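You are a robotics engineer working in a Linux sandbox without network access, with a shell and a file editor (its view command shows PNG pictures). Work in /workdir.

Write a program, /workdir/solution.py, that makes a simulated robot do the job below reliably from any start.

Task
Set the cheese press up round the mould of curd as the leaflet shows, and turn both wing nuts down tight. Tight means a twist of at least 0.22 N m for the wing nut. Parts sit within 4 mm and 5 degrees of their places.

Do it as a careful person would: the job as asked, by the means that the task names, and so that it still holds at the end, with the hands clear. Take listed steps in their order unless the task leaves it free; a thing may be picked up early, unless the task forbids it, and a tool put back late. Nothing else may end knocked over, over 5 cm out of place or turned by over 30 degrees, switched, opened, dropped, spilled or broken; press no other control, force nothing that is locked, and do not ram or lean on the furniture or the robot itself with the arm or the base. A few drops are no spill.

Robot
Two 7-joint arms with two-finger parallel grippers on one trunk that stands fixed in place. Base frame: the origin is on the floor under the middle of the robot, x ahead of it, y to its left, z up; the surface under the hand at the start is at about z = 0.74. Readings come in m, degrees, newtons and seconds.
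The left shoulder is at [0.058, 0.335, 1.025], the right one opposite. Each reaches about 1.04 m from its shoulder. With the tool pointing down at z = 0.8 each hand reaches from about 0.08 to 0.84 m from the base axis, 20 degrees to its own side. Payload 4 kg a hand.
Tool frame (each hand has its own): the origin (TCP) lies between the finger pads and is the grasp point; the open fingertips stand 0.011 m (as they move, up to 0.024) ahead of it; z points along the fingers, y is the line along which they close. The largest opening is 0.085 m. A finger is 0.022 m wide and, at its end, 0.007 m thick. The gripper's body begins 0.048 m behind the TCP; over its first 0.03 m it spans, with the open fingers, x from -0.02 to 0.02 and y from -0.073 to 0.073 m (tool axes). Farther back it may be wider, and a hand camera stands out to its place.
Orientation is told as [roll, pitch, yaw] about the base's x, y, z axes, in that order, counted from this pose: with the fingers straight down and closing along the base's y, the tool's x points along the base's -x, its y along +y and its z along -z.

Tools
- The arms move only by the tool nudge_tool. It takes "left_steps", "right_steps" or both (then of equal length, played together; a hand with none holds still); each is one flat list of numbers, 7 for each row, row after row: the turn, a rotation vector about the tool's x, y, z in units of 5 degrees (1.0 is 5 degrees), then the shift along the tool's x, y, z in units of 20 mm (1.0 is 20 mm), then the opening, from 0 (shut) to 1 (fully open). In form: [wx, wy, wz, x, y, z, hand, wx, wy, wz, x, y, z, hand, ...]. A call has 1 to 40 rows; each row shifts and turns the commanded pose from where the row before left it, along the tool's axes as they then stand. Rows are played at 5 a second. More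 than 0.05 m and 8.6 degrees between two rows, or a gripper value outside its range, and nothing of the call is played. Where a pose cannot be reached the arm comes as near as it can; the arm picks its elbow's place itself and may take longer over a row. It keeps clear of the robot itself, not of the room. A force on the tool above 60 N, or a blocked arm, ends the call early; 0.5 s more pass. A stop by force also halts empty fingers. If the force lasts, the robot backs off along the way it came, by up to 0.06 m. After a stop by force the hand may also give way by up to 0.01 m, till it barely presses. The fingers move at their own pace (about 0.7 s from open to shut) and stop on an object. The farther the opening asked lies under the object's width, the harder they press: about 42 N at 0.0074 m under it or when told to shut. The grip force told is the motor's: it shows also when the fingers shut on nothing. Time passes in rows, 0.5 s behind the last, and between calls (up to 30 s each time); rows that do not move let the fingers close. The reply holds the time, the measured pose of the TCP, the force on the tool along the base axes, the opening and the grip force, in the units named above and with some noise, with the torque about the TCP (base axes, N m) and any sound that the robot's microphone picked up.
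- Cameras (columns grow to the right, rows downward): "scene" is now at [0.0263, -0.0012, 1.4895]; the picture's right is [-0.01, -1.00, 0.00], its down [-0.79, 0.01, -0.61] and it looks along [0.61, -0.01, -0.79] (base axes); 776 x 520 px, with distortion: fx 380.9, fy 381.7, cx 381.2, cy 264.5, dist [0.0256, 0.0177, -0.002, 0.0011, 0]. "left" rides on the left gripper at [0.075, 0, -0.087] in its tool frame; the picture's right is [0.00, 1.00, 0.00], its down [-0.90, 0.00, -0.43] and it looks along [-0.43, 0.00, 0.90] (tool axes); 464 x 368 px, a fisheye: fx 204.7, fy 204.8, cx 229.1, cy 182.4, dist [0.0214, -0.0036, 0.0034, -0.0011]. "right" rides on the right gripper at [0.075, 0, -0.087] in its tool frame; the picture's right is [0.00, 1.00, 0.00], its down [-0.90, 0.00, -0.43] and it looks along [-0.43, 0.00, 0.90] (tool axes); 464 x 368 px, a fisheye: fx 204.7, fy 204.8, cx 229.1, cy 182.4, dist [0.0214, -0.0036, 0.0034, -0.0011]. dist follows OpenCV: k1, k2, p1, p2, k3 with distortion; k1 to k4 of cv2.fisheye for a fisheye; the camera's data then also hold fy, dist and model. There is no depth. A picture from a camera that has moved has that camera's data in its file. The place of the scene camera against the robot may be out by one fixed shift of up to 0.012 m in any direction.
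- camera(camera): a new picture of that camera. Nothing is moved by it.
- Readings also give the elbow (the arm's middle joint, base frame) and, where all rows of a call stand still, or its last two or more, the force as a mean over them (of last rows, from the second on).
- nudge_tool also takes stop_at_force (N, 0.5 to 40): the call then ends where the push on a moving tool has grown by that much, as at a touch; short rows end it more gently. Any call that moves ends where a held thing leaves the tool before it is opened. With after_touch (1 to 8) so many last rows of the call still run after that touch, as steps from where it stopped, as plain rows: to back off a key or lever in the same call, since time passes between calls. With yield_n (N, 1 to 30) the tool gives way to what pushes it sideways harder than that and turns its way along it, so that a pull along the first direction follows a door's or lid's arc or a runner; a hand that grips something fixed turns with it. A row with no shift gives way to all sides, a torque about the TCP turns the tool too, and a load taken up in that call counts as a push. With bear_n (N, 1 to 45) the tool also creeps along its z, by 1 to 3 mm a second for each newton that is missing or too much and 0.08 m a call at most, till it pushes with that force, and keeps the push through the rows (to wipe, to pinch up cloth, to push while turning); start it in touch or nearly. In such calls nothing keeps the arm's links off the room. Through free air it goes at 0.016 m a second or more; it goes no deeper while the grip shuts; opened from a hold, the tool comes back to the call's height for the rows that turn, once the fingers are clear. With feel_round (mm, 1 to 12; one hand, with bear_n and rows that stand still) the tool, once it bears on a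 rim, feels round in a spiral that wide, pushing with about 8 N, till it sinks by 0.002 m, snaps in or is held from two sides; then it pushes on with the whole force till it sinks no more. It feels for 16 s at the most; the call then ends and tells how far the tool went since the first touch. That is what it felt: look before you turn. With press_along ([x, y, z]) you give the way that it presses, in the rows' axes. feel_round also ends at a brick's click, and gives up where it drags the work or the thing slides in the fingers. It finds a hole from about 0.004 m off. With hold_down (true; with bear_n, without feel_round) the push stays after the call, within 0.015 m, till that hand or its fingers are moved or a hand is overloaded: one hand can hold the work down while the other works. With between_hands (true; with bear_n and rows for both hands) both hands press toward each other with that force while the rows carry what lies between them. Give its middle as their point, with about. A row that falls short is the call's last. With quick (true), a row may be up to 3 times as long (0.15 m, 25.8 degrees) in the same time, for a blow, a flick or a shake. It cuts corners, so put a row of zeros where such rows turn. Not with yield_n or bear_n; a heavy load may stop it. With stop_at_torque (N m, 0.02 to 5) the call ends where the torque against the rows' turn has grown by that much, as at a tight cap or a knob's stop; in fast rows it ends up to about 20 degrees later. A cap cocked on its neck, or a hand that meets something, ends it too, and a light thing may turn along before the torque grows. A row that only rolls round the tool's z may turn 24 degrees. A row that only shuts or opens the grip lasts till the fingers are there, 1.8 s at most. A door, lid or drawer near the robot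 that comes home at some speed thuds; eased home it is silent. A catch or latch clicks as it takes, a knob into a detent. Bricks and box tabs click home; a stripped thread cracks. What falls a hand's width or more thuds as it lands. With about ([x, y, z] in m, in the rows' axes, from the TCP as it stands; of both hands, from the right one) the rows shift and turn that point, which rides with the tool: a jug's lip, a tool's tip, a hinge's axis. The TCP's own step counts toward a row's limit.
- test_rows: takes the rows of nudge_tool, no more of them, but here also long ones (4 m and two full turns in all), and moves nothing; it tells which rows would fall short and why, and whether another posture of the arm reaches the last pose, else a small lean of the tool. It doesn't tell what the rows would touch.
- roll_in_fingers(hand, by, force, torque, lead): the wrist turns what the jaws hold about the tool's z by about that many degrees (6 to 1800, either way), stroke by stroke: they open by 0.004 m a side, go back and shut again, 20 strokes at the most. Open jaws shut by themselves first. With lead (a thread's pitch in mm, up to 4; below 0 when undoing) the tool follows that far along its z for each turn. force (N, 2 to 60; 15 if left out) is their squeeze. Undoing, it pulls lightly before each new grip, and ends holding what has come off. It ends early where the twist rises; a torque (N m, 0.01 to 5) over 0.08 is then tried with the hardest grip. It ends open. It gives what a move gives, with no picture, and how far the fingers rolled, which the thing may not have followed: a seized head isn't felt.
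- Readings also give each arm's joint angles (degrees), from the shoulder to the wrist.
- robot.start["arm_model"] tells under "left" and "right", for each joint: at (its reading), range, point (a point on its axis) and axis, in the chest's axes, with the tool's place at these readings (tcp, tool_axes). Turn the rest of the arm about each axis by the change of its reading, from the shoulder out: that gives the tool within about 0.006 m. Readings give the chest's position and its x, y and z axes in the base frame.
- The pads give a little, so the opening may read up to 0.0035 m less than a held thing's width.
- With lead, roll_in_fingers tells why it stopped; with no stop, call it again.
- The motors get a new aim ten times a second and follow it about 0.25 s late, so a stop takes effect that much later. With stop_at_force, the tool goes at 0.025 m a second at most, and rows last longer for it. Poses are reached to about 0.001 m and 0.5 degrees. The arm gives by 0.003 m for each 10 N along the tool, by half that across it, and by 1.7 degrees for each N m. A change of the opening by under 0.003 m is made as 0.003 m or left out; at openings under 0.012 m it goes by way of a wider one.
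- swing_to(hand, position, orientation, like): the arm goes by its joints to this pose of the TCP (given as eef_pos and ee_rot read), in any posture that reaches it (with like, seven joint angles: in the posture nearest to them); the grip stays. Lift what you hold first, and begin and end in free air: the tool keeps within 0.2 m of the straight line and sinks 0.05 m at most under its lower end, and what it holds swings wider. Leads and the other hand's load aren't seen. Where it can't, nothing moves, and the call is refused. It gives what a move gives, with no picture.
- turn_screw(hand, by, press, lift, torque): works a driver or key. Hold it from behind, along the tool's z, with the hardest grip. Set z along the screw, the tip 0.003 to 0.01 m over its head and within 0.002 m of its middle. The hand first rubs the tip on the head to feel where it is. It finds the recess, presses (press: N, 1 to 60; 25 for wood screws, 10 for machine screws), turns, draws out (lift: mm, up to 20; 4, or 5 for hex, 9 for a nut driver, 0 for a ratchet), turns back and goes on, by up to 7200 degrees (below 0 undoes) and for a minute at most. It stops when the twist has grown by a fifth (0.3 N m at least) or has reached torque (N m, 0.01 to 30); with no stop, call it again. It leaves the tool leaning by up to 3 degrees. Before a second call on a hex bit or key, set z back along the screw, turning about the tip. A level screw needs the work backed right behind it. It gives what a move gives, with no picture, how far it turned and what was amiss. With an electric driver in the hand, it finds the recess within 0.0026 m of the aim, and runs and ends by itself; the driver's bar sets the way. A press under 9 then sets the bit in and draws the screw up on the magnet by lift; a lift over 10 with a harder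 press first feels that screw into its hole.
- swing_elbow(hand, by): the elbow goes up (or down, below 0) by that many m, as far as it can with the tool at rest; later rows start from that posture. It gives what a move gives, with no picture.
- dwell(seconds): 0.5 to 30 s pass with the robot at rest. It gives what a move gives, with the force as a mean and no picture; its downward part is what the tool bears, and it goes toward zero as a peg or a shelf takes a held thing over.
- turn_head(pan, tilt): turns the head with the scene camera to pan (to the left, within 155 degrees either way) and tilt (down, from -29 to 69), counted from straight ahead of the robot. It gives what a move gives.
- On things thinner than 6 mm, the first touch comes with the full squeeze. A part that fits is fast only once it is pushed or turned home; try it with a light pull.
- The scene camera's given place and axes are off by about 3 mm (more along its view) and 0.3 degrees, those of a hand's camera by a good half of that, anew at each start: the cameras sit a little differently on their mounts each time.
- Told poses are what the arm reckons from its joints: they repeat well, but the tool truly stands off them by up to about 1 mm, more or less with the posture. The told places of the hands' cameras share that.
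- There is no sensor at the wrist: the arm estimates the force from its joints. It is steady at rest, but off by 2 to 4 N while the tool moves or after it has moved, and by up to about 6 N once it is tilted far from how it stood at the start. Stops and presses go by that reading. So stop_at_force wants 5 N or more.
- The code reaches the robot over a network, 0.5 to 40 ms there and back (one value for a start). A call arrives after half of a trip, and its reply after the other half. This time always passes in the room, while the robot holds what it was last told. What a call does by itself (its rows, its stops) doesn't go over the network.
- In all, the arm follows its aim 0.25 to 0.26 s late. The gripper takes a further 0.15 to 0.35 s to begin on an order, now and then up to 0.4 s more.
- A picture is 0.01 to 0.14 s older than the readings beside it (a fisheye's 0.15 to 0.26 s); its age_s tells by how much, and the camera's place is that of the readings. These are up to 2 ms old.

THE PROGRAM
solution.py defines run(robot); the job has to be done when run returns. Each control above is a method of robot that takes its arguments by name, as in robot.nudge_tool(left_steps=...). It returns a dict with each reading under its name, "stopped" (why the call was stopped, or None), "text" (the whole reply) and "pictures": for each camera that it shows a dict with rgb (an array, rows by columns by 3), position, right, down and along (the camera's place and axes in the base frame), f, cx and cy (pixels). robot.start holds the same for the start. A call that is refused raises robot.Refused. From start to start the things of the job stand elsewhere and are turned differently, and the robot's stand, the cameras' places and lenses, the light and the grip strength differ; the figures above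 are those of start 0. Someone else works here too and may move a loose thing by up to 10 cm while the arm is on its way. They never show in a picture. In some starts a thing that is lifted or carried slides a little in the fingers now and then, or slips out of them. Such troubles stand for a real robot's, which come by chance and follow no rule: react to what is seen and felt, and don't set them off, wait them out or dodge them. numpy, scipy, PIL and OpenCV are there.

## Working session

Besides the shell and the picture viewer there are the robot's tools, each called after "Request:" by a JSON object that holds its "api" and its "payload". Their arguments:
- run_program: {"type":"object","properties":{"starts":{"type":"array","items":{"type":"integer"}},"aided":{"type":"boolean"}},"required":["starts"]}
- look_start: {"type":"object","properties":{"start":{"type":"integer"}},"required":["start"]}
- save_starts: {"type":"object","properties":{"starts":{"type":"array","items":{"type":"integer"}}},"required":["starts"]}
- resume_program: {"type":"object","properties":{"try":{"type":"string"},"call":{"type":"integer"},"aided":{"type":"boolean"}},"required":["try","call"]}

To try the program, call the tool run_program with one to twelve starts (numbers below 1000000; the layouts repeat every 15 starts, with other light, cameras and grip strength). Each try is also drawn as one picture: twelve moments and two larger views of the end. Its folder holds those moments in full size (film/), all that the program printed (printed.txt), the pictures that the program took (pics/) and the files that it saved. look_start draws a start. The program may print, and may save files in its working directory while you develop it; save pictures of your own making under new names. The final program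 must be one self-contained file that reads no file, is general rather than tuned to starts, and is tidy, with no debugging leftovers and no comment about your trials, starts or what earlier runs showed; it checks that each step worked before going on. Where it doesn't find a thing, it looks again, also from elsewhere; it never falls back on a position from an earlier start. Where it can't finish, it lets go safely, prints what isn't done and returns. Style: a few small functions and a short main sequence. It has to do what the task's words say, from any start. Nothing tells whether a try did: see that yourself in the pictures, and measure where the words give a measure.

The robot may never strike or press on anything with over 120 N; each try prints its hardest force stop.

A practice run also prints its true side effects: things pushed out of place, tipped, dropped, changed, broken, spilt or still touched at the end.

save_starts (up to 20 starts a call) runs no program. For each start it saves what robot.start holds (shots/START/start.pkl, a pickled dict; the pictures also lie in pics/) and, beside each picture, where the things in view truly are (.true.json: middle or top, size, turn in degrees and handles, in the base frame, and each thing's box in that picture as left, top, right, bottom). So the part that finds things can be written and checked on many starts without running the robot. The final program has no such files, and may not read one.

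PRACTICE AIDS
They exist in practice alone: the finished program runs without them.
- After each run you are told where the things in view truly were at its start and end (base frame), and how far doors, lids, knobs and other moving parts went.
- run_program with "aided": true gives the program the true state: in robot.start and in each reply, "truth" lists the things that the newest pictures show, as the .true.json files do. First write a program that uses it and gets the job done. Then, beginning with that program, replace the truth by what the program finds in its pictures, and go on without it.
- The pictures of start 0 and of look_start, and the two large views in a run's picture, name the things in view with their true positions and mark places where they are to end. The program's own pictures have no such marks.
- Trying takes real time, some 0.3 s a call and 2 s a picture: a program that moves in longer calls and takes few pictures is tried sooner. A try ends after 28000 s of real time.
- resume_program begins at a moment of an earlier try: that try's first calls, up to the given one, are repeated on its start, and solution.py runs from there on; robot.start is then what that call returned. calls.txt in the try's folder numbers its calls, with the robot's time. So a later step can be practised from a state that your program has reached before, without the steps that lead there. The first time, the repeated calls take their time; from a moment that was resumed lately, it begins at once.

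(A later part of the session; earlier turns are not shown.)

```bash
cd /workdir; grep -h -o '{"name": "leaflet[^}]*}' shots/*/pics/*.true.json | head; python3 -c "
import json,glob
names=set()
for f in glob.glob('shots/*/pics/*.true.json'):
    d=json.load(open(f))
    for t in d['things']: names.add((t['name'],tuple(t['size']),tuple(t.keys())))
for n in names: print(n)
"
cat > lib0.py <<'EOF'
import numpy as np, pickle
from scipy.spatial.transform import Rotation as Rot
from PIL import Image
R0 = np.diag([-1.0, 1.0, -1.0])
def rpy(r, p, y):
    return Rot.from_euler('xyz', [r, p, y], degrees=True).as_matrix() @ R0
class Arm:
    def __init__(s, robot, side):
        s.robot, s.side = robot, side
        s.read(robot.start); s.hand = min(1.0, s.width/0.085)
    def read(s, r):
        s.r = r
        s.p = np.array(r[s.side+'_eef_pos']); s.R = rpy(*r[s.side+'_ee_rot'])
        s.width = r[s.side+'_grip_width']; s.force=np.array(r[s.side+'_force'])
    def rows(s, way, step=0.04, turn=8.0):
        p, R, out = s.p, s.R, []
        for q, Q in way:
            q = np.array(q, float); Q = R if Q is None else Q
            w = Rot.from_matrix(R.T @ Q).as_rotvec()
            n = max(1, int(np.ceil(max(np.linalg.norm(q-p)/step, np.degrees(np.linalg.norm(w))/turn))))
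            d = (q-p)/n
            for i in range(n):
                out.append(list(np.degrees(w)/n/5) + list(R.T @ d/0.02) + [s.hand])
                R = R @ Rot.from_rotvec(w/n).as_matrix()
            p = q
        return out
    def play(s, rows, **kw):
        for i in range(0, len(rows), 40):
            r = s.robot.nudge_tool(**{s.side+'_steps': [float(v) for row in rows[i:i+40] for v in row]}, **kw)
            s.read(r)
            if r['stopped']: print('stopped', r['stopped']); break
        return r
    def go(s, p, R=None, step=0.04, **kw):
        return s.play(s.rows([(p, R)], step), **kw)
    def grip(s, w):
        s.hand = w/0.085
        return s.play([[0]*6+[s.hand]])
    def shot(s):
        return s.robot.camera(camera=s.side)
EOF
cat lib0.py > solution.py; cat >> solution.py <<'EOF'
def run(robot):
    L = Arm(robot,'left')
    for p,R in [([0.62,0.27,0.97],rpy(0,-30,0)),([0.74,0.27,0.90],rpy(0,-35,0)),([0.82,0.22,0.90],rpy(0,-35,0)),([0.82,0.33,0.90],rpy(0,-35,0)),([0.79,0.33,0.82],rpy(0,-35,0)),([0.79,0.22,0.82],rpy(0,-35,0))]:
        r=L.go(p,R); print(r['text'], list(r.keys()), list(r.get('pictures',{}).keys()))
        r=L.shot(); print(r['text'], list(r.keys()))
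        print([t for t in r.get('truth',[]) if 'leaf' in t['name']])
EOF
```

```text
{"name": "leaflet", "centre": [0.837, 0.4, 0.873], "size": [0.42, 0.193, 0.265], "yaw": -90.0, "tilt": 0, "foot_top_z": [0.74, 1.005], "box": [214, 221, 398, 361]}
{"name": "leaflet", "centre": [0.837, 0.4, 0.873], "size": [0.42, 0.193, 0.265], "yaw": -90.0, "tilt": 0, "foot_top_z": [0.74, 1.005], "box": [316, 215, 457, 344]}
{"name": "leaflet", "centre": [0.837, 0.4, 0.873], "size": [0.42, 0.193, 0.265], "yaw": -90.0, "tilt": 0, "foot_top_z": [0.74, 1.005], "box": [136, 57, 327, 188]}
{"name": "leaflet", "centre": [0.892, 0.162, 0.873], "size": [0.42, 0.193, 0.265], "yaw": -86.0, "tilt": 0, "foot_top_z": [0.74, 1.005], "box": [107, 239, 317, 355]}
{"name": "leaflet", "centre": [0.892, 0.162, 0.873], "size": [0.42, 0.193, 0.265], "yaw": -86.0, "tilt": 0, "foot_top_z": [0.74, 1.005], "box": [280, 224, 453, 369]}
{"name": "leaflet", "centre": [0.892, 0.162, 0.873], "size": [0.42, 0.193, 0.265], "yaw": -86.0, "tilt": 0, "foot_top_z": [0.74, 1.005], "box": [200, 62, 365, 208]}
{"name": "leaflet", "centre": [0.847, 0.279, 0.873], "size": [0.42, 0.193, 0.265], "yaw": -87.0, "tilt": 0, "foot_top_z": [0.74, 1.005], "box": [144, 233, 365, 357]}
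{"name": "leaflet", "centre": [0.847, 0.279, 0.873], "size": [0.42, 0.193, 0.265], "yaw": -87.0, "tilt": 0, "foot_top_z": [0.74, 1.005], "box": [285, 219, 445, 351]}
{"name": "leaflet", "centre": [0.847, 0.279, 0.873], "size": [0.42, 0.193, 0.265], "yaw": -87.0, "tilt": 0, "foot_top_z": [0.74, 1.005], "box": [223, 44, 385, 176]}
{"name": "leaflet", "centre": [0.869, 0.201, 0.873], "size": [0.42, 0.193, 0.265], "yaw": -96.0, "tilt": 0, "foot_top_z": [0.74, 1.005], "box": [140, 234, 356, 353]}
('spring', (0.019, 0.018, 0.032), ('name', 'centre', 'size', 'yaw', 'tilt', 'foot_top_z', 'box'))
('cheese mould', (0.097, 0.097, 0.06), ('name', 'centre', 'size', 'yaw', 'tilt', 'foot_top_z', 'box'))
('red pusher block', (0.042, 0.042, 0.036), ('name', 'centre', 'size', 'yaw', 'tilt', 'foot_top_z', 'box'))
('metal top bar', (0.216, 0.028, 0.01), ('name', 'centre', 'size', 'yaw', 'tilt', 'foot_top_z', 'box'))
('whey dish', (0.129, 0.129, 0.02), ('name', 'centre', 'size', 'yaw', 'tilt', 'foot_top_z', 'box'))
('leaflet', (0.42, 0.193, 0.265), ('name', 'centre', 'size', 'yaw', 'tilt', 'foot_top_z', 'box'))
('brass collar', (0.022, 0.021, 0.009), ('name', 'centre', 'size', 'yaw', 'tilt', 'foot_top_z'))
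('red pusher block', (0.042, 0.042, 0.036), ('name', 'centre', 'size', 'yaw', 'tilt', 'foot_top_z'))
('wooden pressing bar', (0.216, 0.034, 0.018), ('name', 'centre', 'size', 'yaw', 'tilt', 'foot_top_z', 'box'))
('yellow pressing disc', (0.088, 0.088, 0.031), ('name', 'centre', 'size', 'yaw', 'tilt', 'foot_top_z', 'box'))
('wing nut', (0.042, 0.017, 0.022), ('name', 'centre', 'size', 'yaw', 'tilt', 'foot_top_z'))
('brass collar', (0.022, 0.021, 0.009), ('name', 'centre', 'size', 'yaw', 'tilt', 'foot_top_z', 'box'))
('spring', (0.019, 0.018, 0.032), ('name', 'centre', 'size', 'yaw', 'tilt', 'foot_top_z'))
('cheese mould', (0.097, 0.097, 0.06), ('name', 'centre', 'size', 'yaw', 'tilt', 'foot_top_z'))
('wing nut', (0.042, 0.017, 0.022), ('name', 'centre', 'size', 'yaw', 'tilt', 'foot_top_z', 'box'))
('cheese press base', (0.23, 0.16, 0.196), ('name', 'centre', 'size', 'yaw', 'tilt', 'foot_top_z', 'box'))
```

View /workdir/runs/002_start1/pics/000_scene.png

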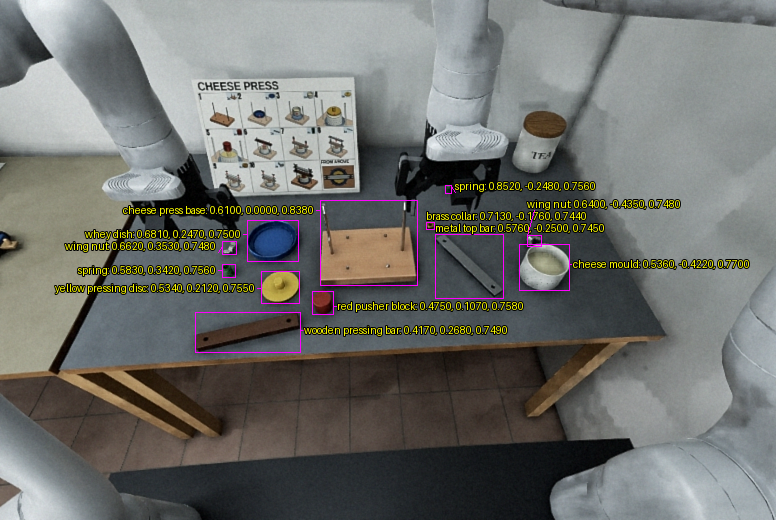

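```bash
cd /workdir; cat lib0.py > solution.py; cat >> solution.py <<'EOF'
def run(robot):
    L = Arm(robot,'left')
    R=rpy(0,-42,0)
    cam=np.array([0.075,0,-0.087])
    L.go([0.60,0.28,1.0],R)
    for z,x in [(1.005,0.815),(0.93,0.785),(0.85,0.755)]:
      for y in ([0.39,0.28,0.17] if z!=0.93 else [0.17,0.28,0.39]):
        c=np.array([x-0.15,y,z])
        r=L.go(c-R@cam,R)
        L.shot()
    print(r['text'], list(r.keys()), list(r.get('pictures',{}).keys()))
    r=L.shot(); print(r['text'], list(r.keys()))
    print([t for t in r.get('truth',[]) if 'leaf' in t['name']])
    L.go([0.6,0.3,1.0],rpy(0,0,0))
    L.go([0.53,0.384,0.80],rpy(0,0,0)); L.shot()
    L.go([0.53,0.384,0.79],rpy(0,30,0)); L.shot()
    L.go([0.57,0.259,0.82],rpy(0,0,0)); L.shot()
    L.go([0.51,0.128,0.82],rpy(0,0,0)); L.shot()
    L.go([0.51,0.128,1.0],rpy(0,0,0))
    L.go([0.53,0.04,0.98],rpy(0,0,0)); L.shot()
    L.go([0.53,0.04,0.98],rpy(0,-40,0)); L.shot()
EOF
```

```text
(no output)
```

Request:
{"api": "run_program", "payload": {"starts": [6], "aided": true}}

```text
start 6: the program ran to its end; ended at 28 s after 34 calls; force stops 0; side effects: none; picture: runs/003_start6/film.png
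truly, at the start (base frame, m): whey dish middle [0.645, 0.166, 0.75], turned -179.0 degrees; cheese mould middle [0.492, -0.27, 0.77], turned -47.0 degrees; yellow pressing disc middle [0.399, 0.238, 0.755], turned -40.0 degrees; red pusher block middle [0.781, -0.289, 0.758], turned 132.0 degrees; wooden pressing bar middle [0.348, 0.031, 0.749], turned 116.0 degrees; metal top bar middle [0.348, -0.281, 0.745], turned -68.0 degrees; spring middle [0.549, 0.259, 0.756], turned -52.0 degrees; brass collar middle [0.484, 0.128, 0.744], turned -63.0 degrees; spring middle [0.602, -0.304, 0.756], turned 1.0 degrees; brass collar middle [0.694, -0.145, 0.744], turned -152.0 degrees; wing nut middle [0.504, 0.384, 0.748], turned -146.0 degrees; wing nut middle [0.477, -0.412, 0.748], turned 110.0 degrees; cheese press base middle [0.51, -0.05, 0.838], turned -90.0 degrees; leaflet middle [0.847, 0.279, 0.873], turned -87.0 degrees
truly, at the end (base frame, m): whey dish middle [0.645, 0.166, 0.75], turned -179.0 degrees; cheese mould middle [0.492, -0.27, 0.77], turned -47.0 degrees; yellow pressing disc middle [0.399, 0.238, 0.755], turned -40.0 degrees; red pusher block middle [0.781, -0.289, 0.758], turned 132.0 degrees; wooden pressing bar middle [0.348, 0.031, 0.749], turned 116.0 degrees; metal top bar middle [0.348, -0.281, 0.745], turned -68.0 degrees; spring middle [0.549, 0.259, 0.756], turned -52.0 degrees; brass collar middle [0.484, 0.128, 0.744], turned -63.0 degrees; spring middle [0.602, -0.304, 0.756], turned 1.0 degrees; brass collar middle [0.694, -0.145, 0.744], turned -152.0 degrees; wing nut middle [0.504, 0.384, 0.748], turned -146.0 degrees; wing nut middle [0.477, -0.412, 0.748], turned 110.0 degrees; cheese press base middle [0.51, -0.05,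 0.838], turned -90.0 degrees; leaflet middle [0.847, 0.279, 0.873], turned -87.0 degrees
time_s: 13.3
left_eef_pos: [0.7186, 0.1696, 0.8357]
left_ee_rot: [0.1, -42.1, -0.1]
left_force: [-2.3, -0.6, 1.3]
left_moment: [0.16, 0.1, 0.12]
left_grip_width: 0.0852
left_grip_force: 0.1
left_joint angles: [35.5, 46.8, 25.1, 100.4, 26.5, -4.6, 128.7]
left_elbow: [0.3149, 0.1559, 1.3112]
right_eef_pos: [0.4301, -0.1622, 1.0892]
right_ee_rot: [0.0, 0.0, -0.1]
right_force: [0.2, 1.1, 1.8]
right_moment: [-0.16, 0.07, 0.09]
right_grip_width: 0.0852
right_grip_force: 0.0
right_joint angles: [-7.8, 17.8, -44.5, 82.6, 12.4, 84.6, 143.4]
right_elbow: [0.1821, -0.354, 1.4269]
left joints allow a turn about the tool's z of: [180.0, -360.0]
chest position: [0.0001, -0.0, 1.0249]
chest axes: [[1.0, 0.0, -0.0001], [0.0, 1.0, 0.0], [0.0001, 0.0, 1.0]]
head pan, tilt: [4.7, 58.0] ['stopped', 'text', 'time_s', 'left_eef_pos', 'left_ee_rot', 'left_force', 'left_moment', 'left_grip_width', 'left_grip_force', 'left_joint angles', 'left_elbow', 'right_eef_pos', 'right_ee_rot', 'right_force', 'right_moment', 'right_grip_width', 'right_grip_force', 'right_joint angles', 'right_elbow', "left joints allow a turn about the tool's z of", 'chest position', 'chest axes', 'head pan, tilt', 'truth', 'pictures'] []
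taken ['stopped', 'text', 'taken', 'truth', 'pictures']
[{'name': 'leaflet', 'centre': [0.847, 0.279, 0.873], 'size': [0.42, 0.193, 0.265], 'yaw': -87.0, 'tilt': 0, 'foot_top_z': [0.74, 1.005]}]
```

```bash
cd /workdir; ls runs/003_start6 runs/003_start6/pics; cat runs/003_start6/calls.txt | cut -c1-200| head -20; cat > mont.py <<'EOF'
import sys
from PIL import Image, ImageDraw
def mont(files,out,cols=3,scale=1.0,rot=0,crop=None,label=True):
    ims=[]
    for f in files:
        im=Image.open(f).convert('RGB') if isinstance(f,str) else f
        if crop: im=im.crop(crop)
        if rot: im=im.rotate(rot)
        im=im.resize((int(im.width*scale),int(im.height*scale)),Image.LANCZOS)
        if label and isinstance(f,str): ImageDraw.Draw(im).text((3,3),f.split('/')[-1],fill=(255,255,0))
        ims.append(im)
    w=max(i.width for i in ims);h=max(i.height for i in ims)
    W=Image.new('RGB',(w*min(cols,len(ims)),h*((len(ims)+cols-1)//cols)))
    for k,im in enumerate(ims): W.paste(im,((k%cols)*w,(k//cols)*h))
    W.save(out)
EOF
python3 -c "
from mont import *; import glob
f=sorted(glob.glob('runs/003_start6/pics/*left.png'))
print(f)
mont(f[1:10],'pics/a.png',3,1.2,180)
mont(f[11:],'pics/b.png',3,1.2,0)
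"
```

```text
runs/003_start6:
calls.txt
film
film.png
pics
printed.txt
solution.py

runs/003_start6/pics:
000_left.json
000_left.png
000_right.json
000_right.png
000_scene.json
000_scene.png
003_left.json
003_left.png
006_left.json
006_left.png
008_left.json
008_left.png
010_left.json
010_left.png
012_left.json
012_left.png
014_left.json
014_left.png
017_left.json
017_left.png
019_left.json
019_left.png
021_left.json
021_left.png
022_left.json
022_left.png
026_left.json
026_left.png
028_left.json
028_left.png
030_left.json
030_left.png
032_left.json
032_left.png
036_left.json
036_left.png
038_left.json
038_left.png
1 1.9 s nudge_tool
2 3.8 s nudge_tool
3 3.9 s camera
4 5.0 s nudge_tool
5 5.0 s camera
6 6.2 s nudge_tool
7 6.2 s camera
8 7.3 s nudge_tool
9 7.4 s camera
10 8.5 s nudge_tool
11 8.6 s camera
12 9.7 s nudge_tool
13 9.7 s camera
14 10.9 s nudge_tool
15 10.9 s camera
16 12.1 s nudge_tool
17 12.1 s camera
18 13.3 s nudge_tool
19 13.3 s camera
20 13.3 s camera
['runs/003_start6/pics/000_left.png', 'runs/003_start6/pics/003_left.png', 'runs/003_start6/pics/006_left.png', 'runs/003_start6/pics/008_left.png', 'runs/003_start6/pics/010_left.png', 'runs/003_start6/pics/012_left.png', 'runs/003_start6/pics/014_left.png', 'runs/003_start6/pics/017_left.png', 'runs/003_start6/pics/019_left.png', 'runs/003_start6/pics/021_left.png', 'runs/003_start6/pics/022_left.png', 'runs/003_start6/pics/026_left.png', 'runs/003_start6/pics/028_left.png', 'runs/003_start6/pics/030_left.png', 'runs/003_start6/pics/032_left.png', 'runs/003_start6/pics/036_left.png', 'runs/003_start6/pics/038_left.png']
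```

View /workdir/pics/a.png

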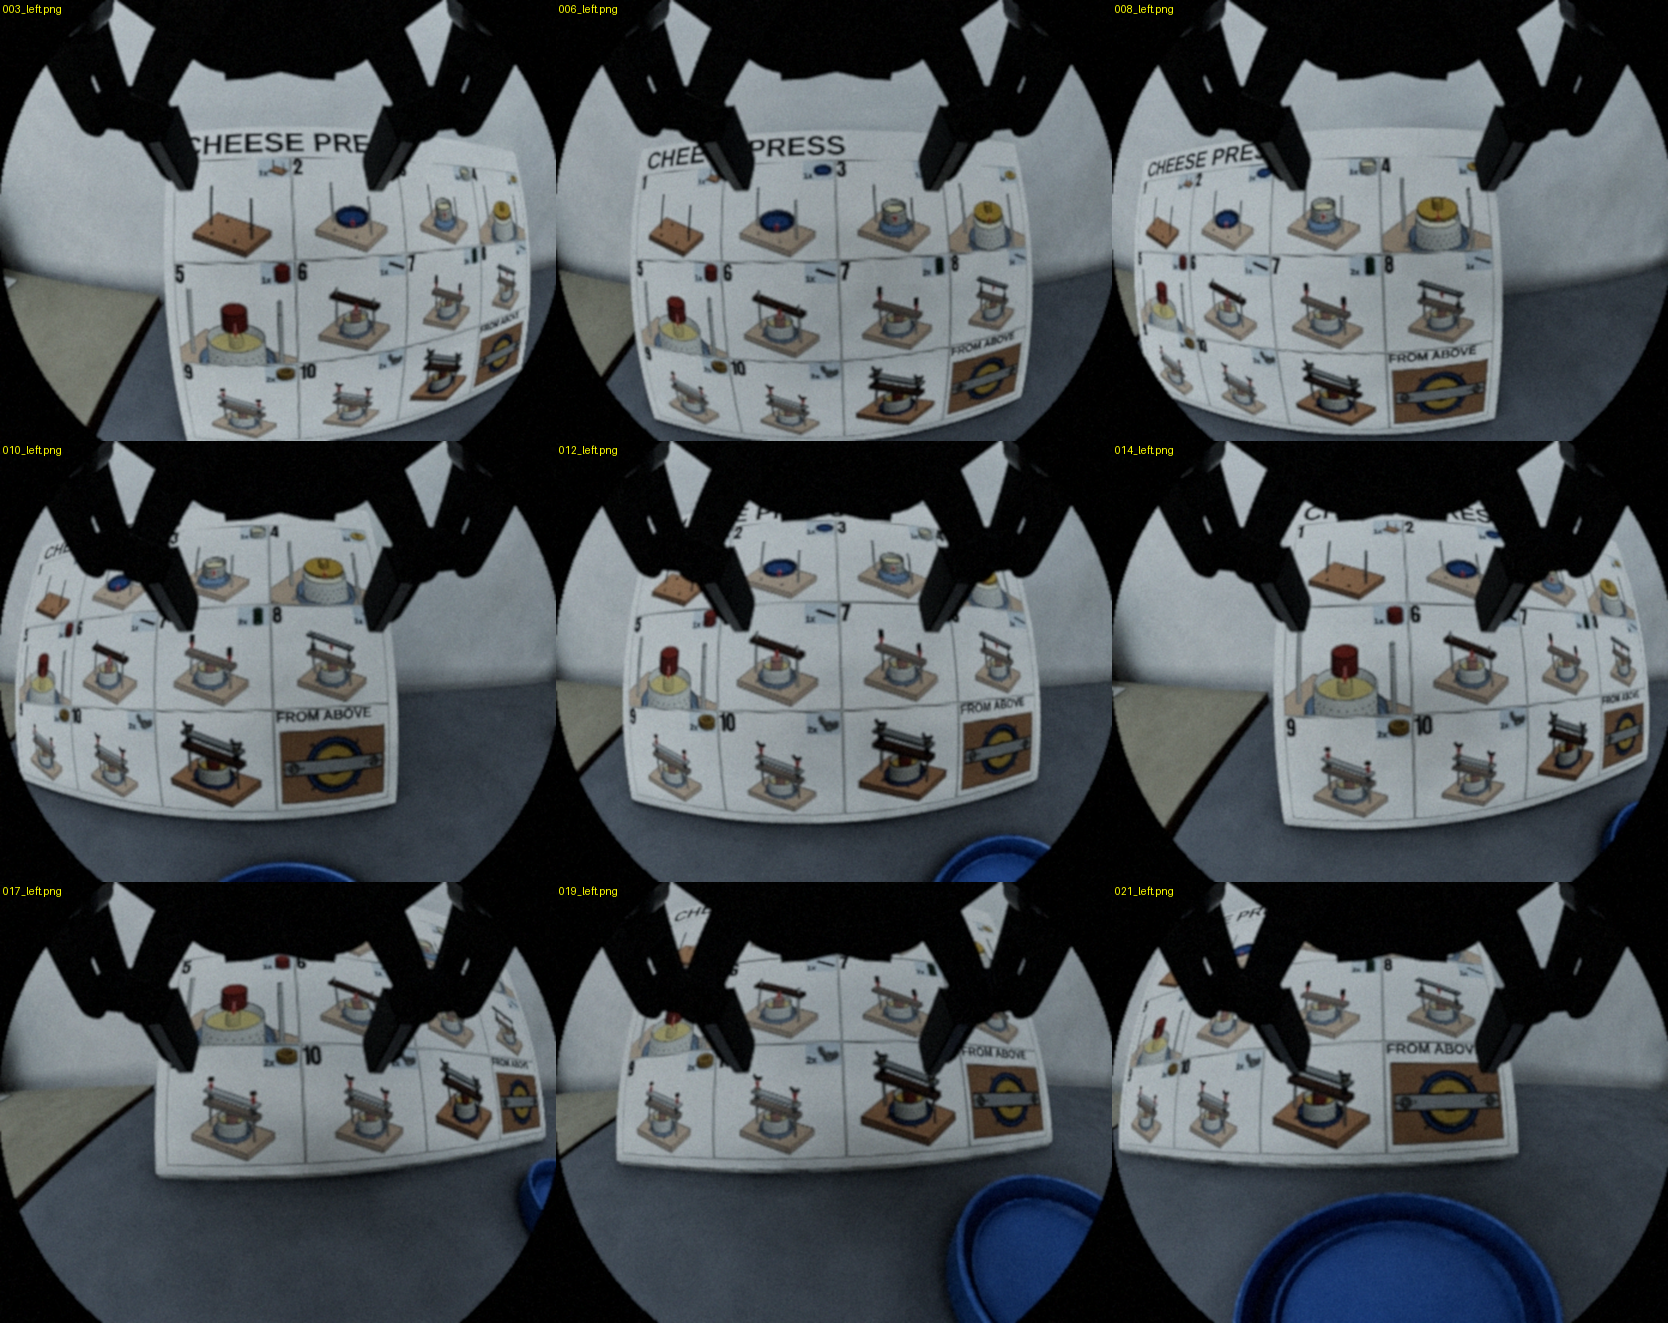

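View /workdir/pics/b.png

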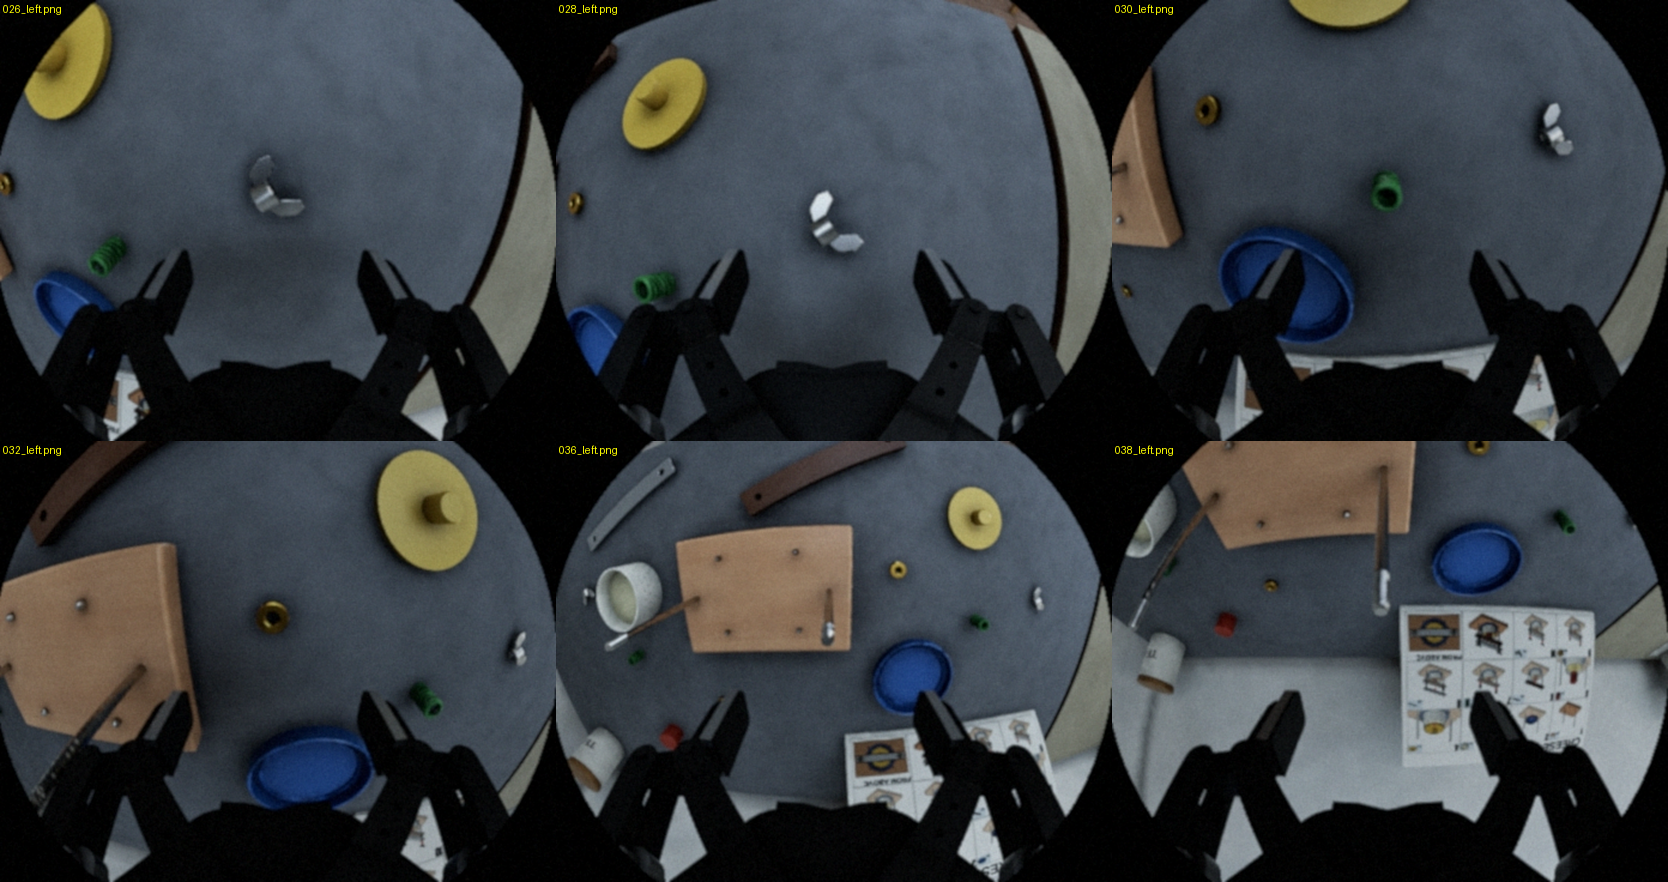

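```bash
cd /workdir; python3 -c "
from mont import *
import numpy as np
P='runs/003_start6/pics/'
def c(n,box,s,rot=180,g=1.4):
    im=Image.open(P+n+'_left.png').convert('RGB')
    if rot: im=im.rotate(180)
    im=im.crop(box); im=Image.fromarray(np.clip(np.array(im)*g,0,255).astype('uint8'))
    return im.resize((int(im.width*s),int(im.height*s)),Image.BICUBIC)
mont([c('014',(135,130,265,240),4),c('008',(215,120,345,230),4),c('019',(230,120,360,230),4),c('021',(220,130,350,240),4),c('017',(130,130,260,240),4),c('019',(120,130,250,240),4),c('010',(120,130,250,240),4),c('010',(220,130,350,240),4),c('021',(120,130,250,240),4)],'pics/a.png',3)
mont([c('026',(190,120,270,200),6,0),c('028',(185,145,265,225),6,0),c('030',(190,120,270,200),6,0),c('032',(190,105,270,185),6,0),c('036',(190,105,270,185),6,0),c('038',(185,80,265,160),6,0)],'pics/b.png',3)
"
```

```text
(no output)
```

View /workdir/pics/a.png

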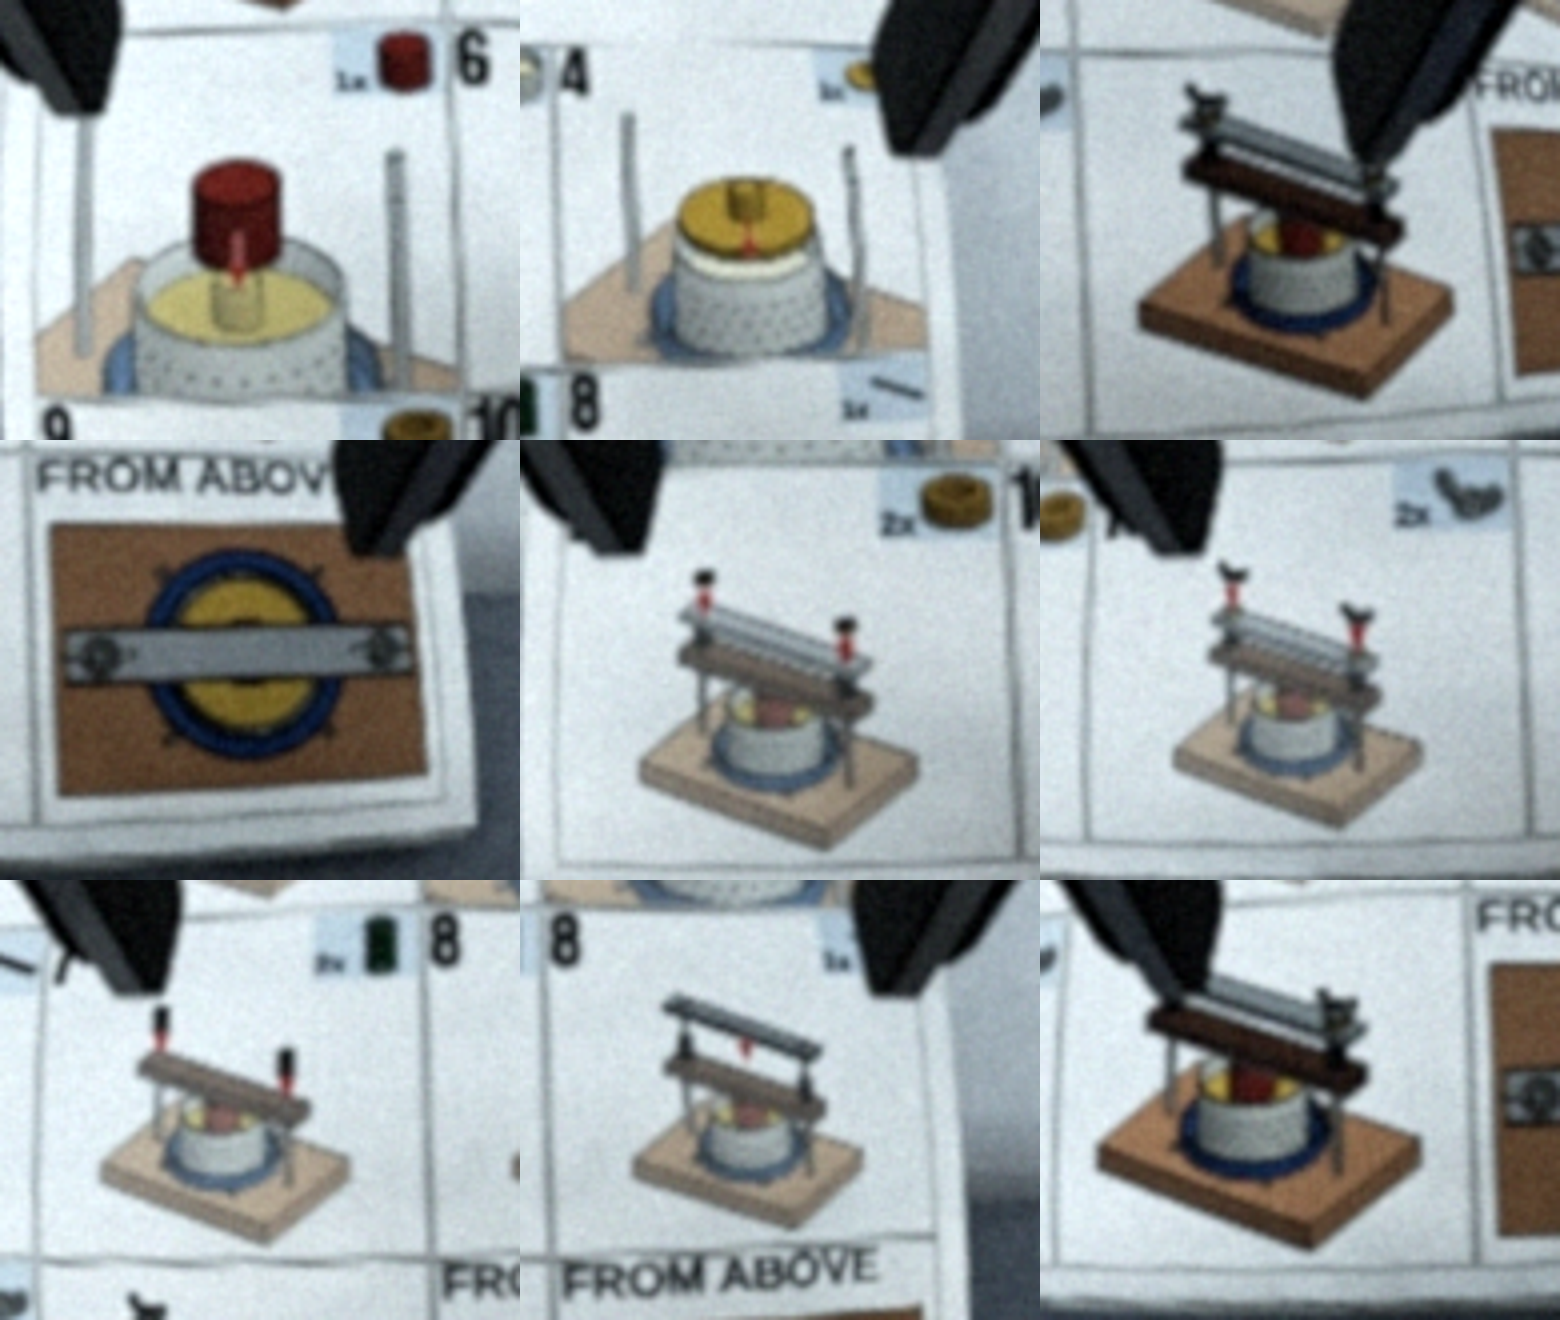

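View /workdir/pics/b.png

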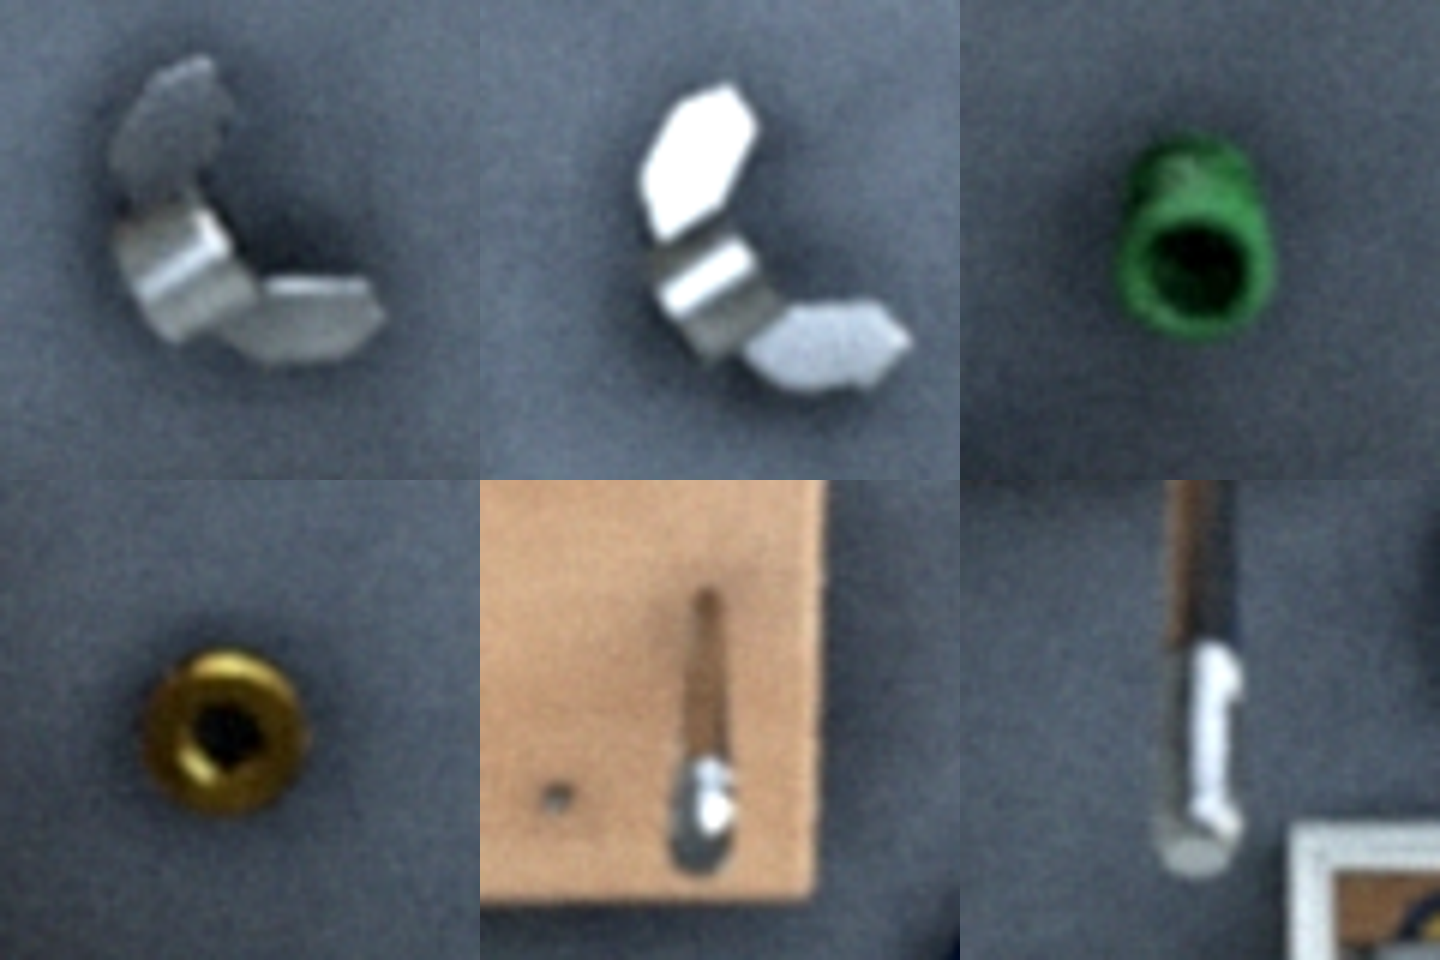

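```bash
cd /workdir; ls . runs; cat runs/003_start6/pics/026_left.json; echo; cat runs/003_start6/calls.txt | tail -16; python3 -c "
import importlib
for m in ['skimage','sklearn','torch','mujoco','matplotlib','numba']:
    try: importlib.import_module(m); print(m,'ok')
    except Exception as e: print(m,'no')
"
```

```text
.:
lib0.py
mont.py
pics
runs
shots
solution.py
start0

runs:
002_start1
003_start6
{"position": [0.4544, 0.3839, 0.8893], "right": [0.0035, 1.0, 0.0047], "down": [0.9051, -0.0052, 0.4252], "along": [0.4252, 0.0028, -0.9051], "f": 204.7, "cx": 229.1, "cy": 182.4, "fy": 204.8, "dist": [0.0214, -0.0036, 0.0034, -0.0011], "model": "fisheye", "age_s": 0.199}
19 13.3 s camera
20 13.3 s camera
21 15.6 s nudge_tool
22 17.3 s nudge_tool
23 17.3 s camera
24 18.7 s nudge_tool
25 18.7 s camera
26 20.2 s nudge_tool
27 20.2 s camera
28 21.6 s nudge_tool
29 21.7 s camera
30 24.0 s nudge_tool
31 26.1 s nudge_tool
32 26.1 s camera
33 28.1 s nudge_tool
34 28.1 s camera
skimage no
sklearn no
torch no
mujoco ok
matplotlib no
numba no
```

View /workdir/runs/003_start6/film.png

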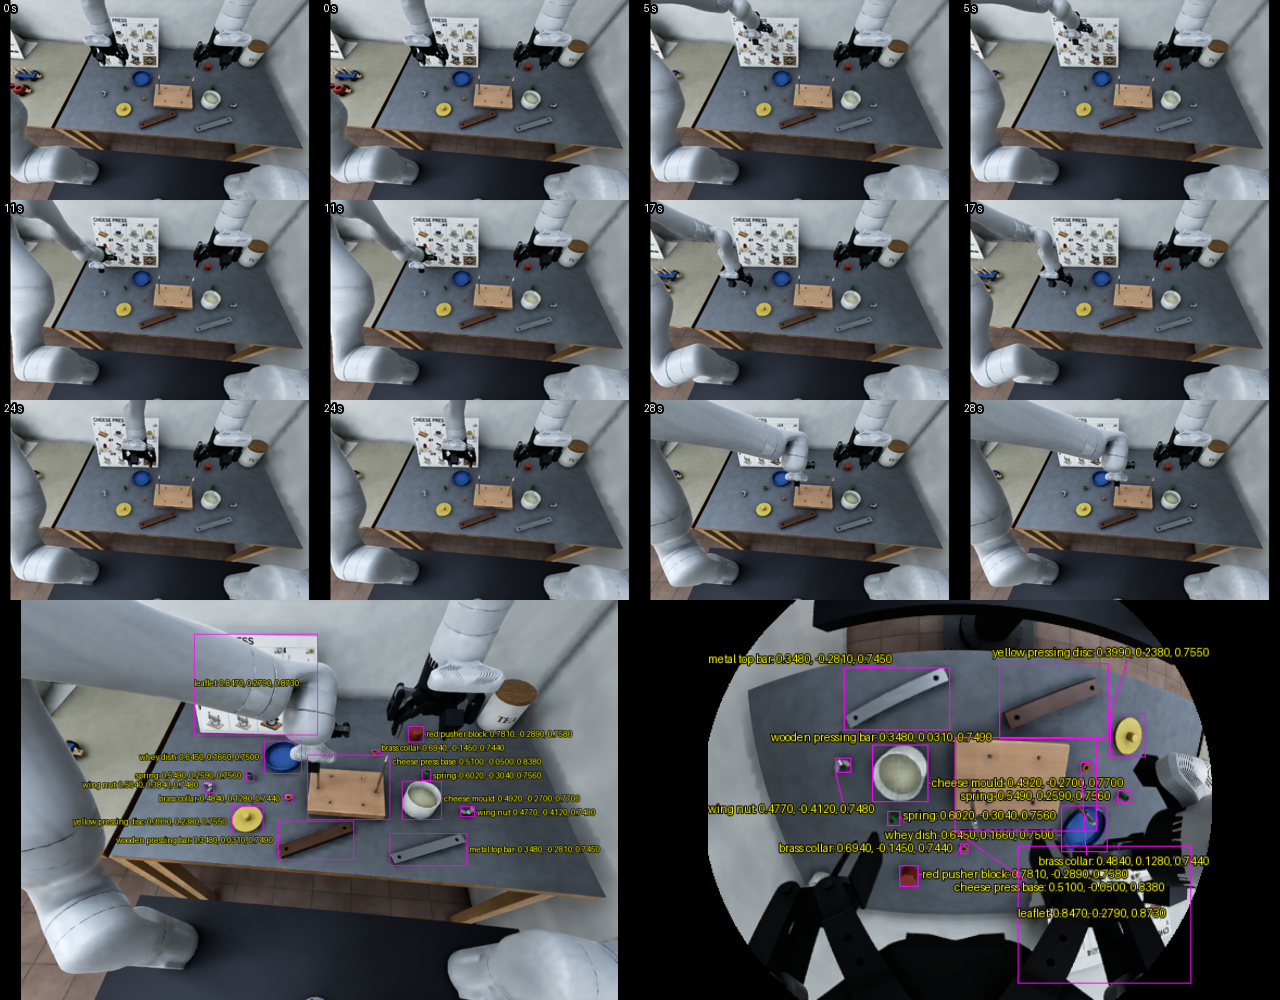

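```bash
cd /workdir; python3 -c "
import pickle, numpy as np, json
s=pickle.load(open('shots/0/start.pkl','rb'))
m=s['arm_model']['left']; P=np.array(m['point'])
print('upper',np.linalg.norm(P[3]-P[1]),'fore',np.linalg.norm(P[5]-P[3]),'hand',np.linalg.norm(np.array(m['tcp'])-P[5]))
for st in range(15):
    T={}
    for c in ['scene','left','right']:
        for t in json.load(open(f'shots/{st}/pics/000_{c}.true.json'))['things']:
            T[(t['name'],tuple(t['centre']))]=t
    out=[]
    for k,t in T.items():
        c=t['centre']; d=np.hypot(c[0]-0.058,abs(c[1])-0.335)
        if d>0.72 and 'leaf' not in k[0]: out.append(f'{k[0]} {d:.3f}')
    print(st,out)
from mont import *
mont([f'shots/{i}/pics/000_left.png' for i in range(15)],'pics/a.png',5,0.72)
"
```

```text
upper 0.4207682022206526 fore 0.31447176343830935 hand 0.3095026171133291
0 ['red pusher block 0.767']
1 ['spring 0.799']
2 ['cheese mould 0.767', 'wing nut 0.748']
3 ['red pusher block 0.754', 'wing nut 0.833']
4 ['cheese mould 0.779', 'red pusher block 0.781']
5 ['whey dish 0.725', 'cheese mould 0.724', 'wing nut 0.848']
6 ['red pusher block 0.724']
7 ['cheese mould 0.728', 'spring 0.733']
8 ['wing nut 0.771']
9 ['whey dish 0.731', 'cheese mould 0.844']
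10 ['spring 0.806', 'brass collar 0.806']
11 []
12 ['cheese mould 0.768', 'brass collar 0.750']
13 ['red pusher block 0.799', 'brass collar 0.725']
14 ['red pusher block 0.822']
```

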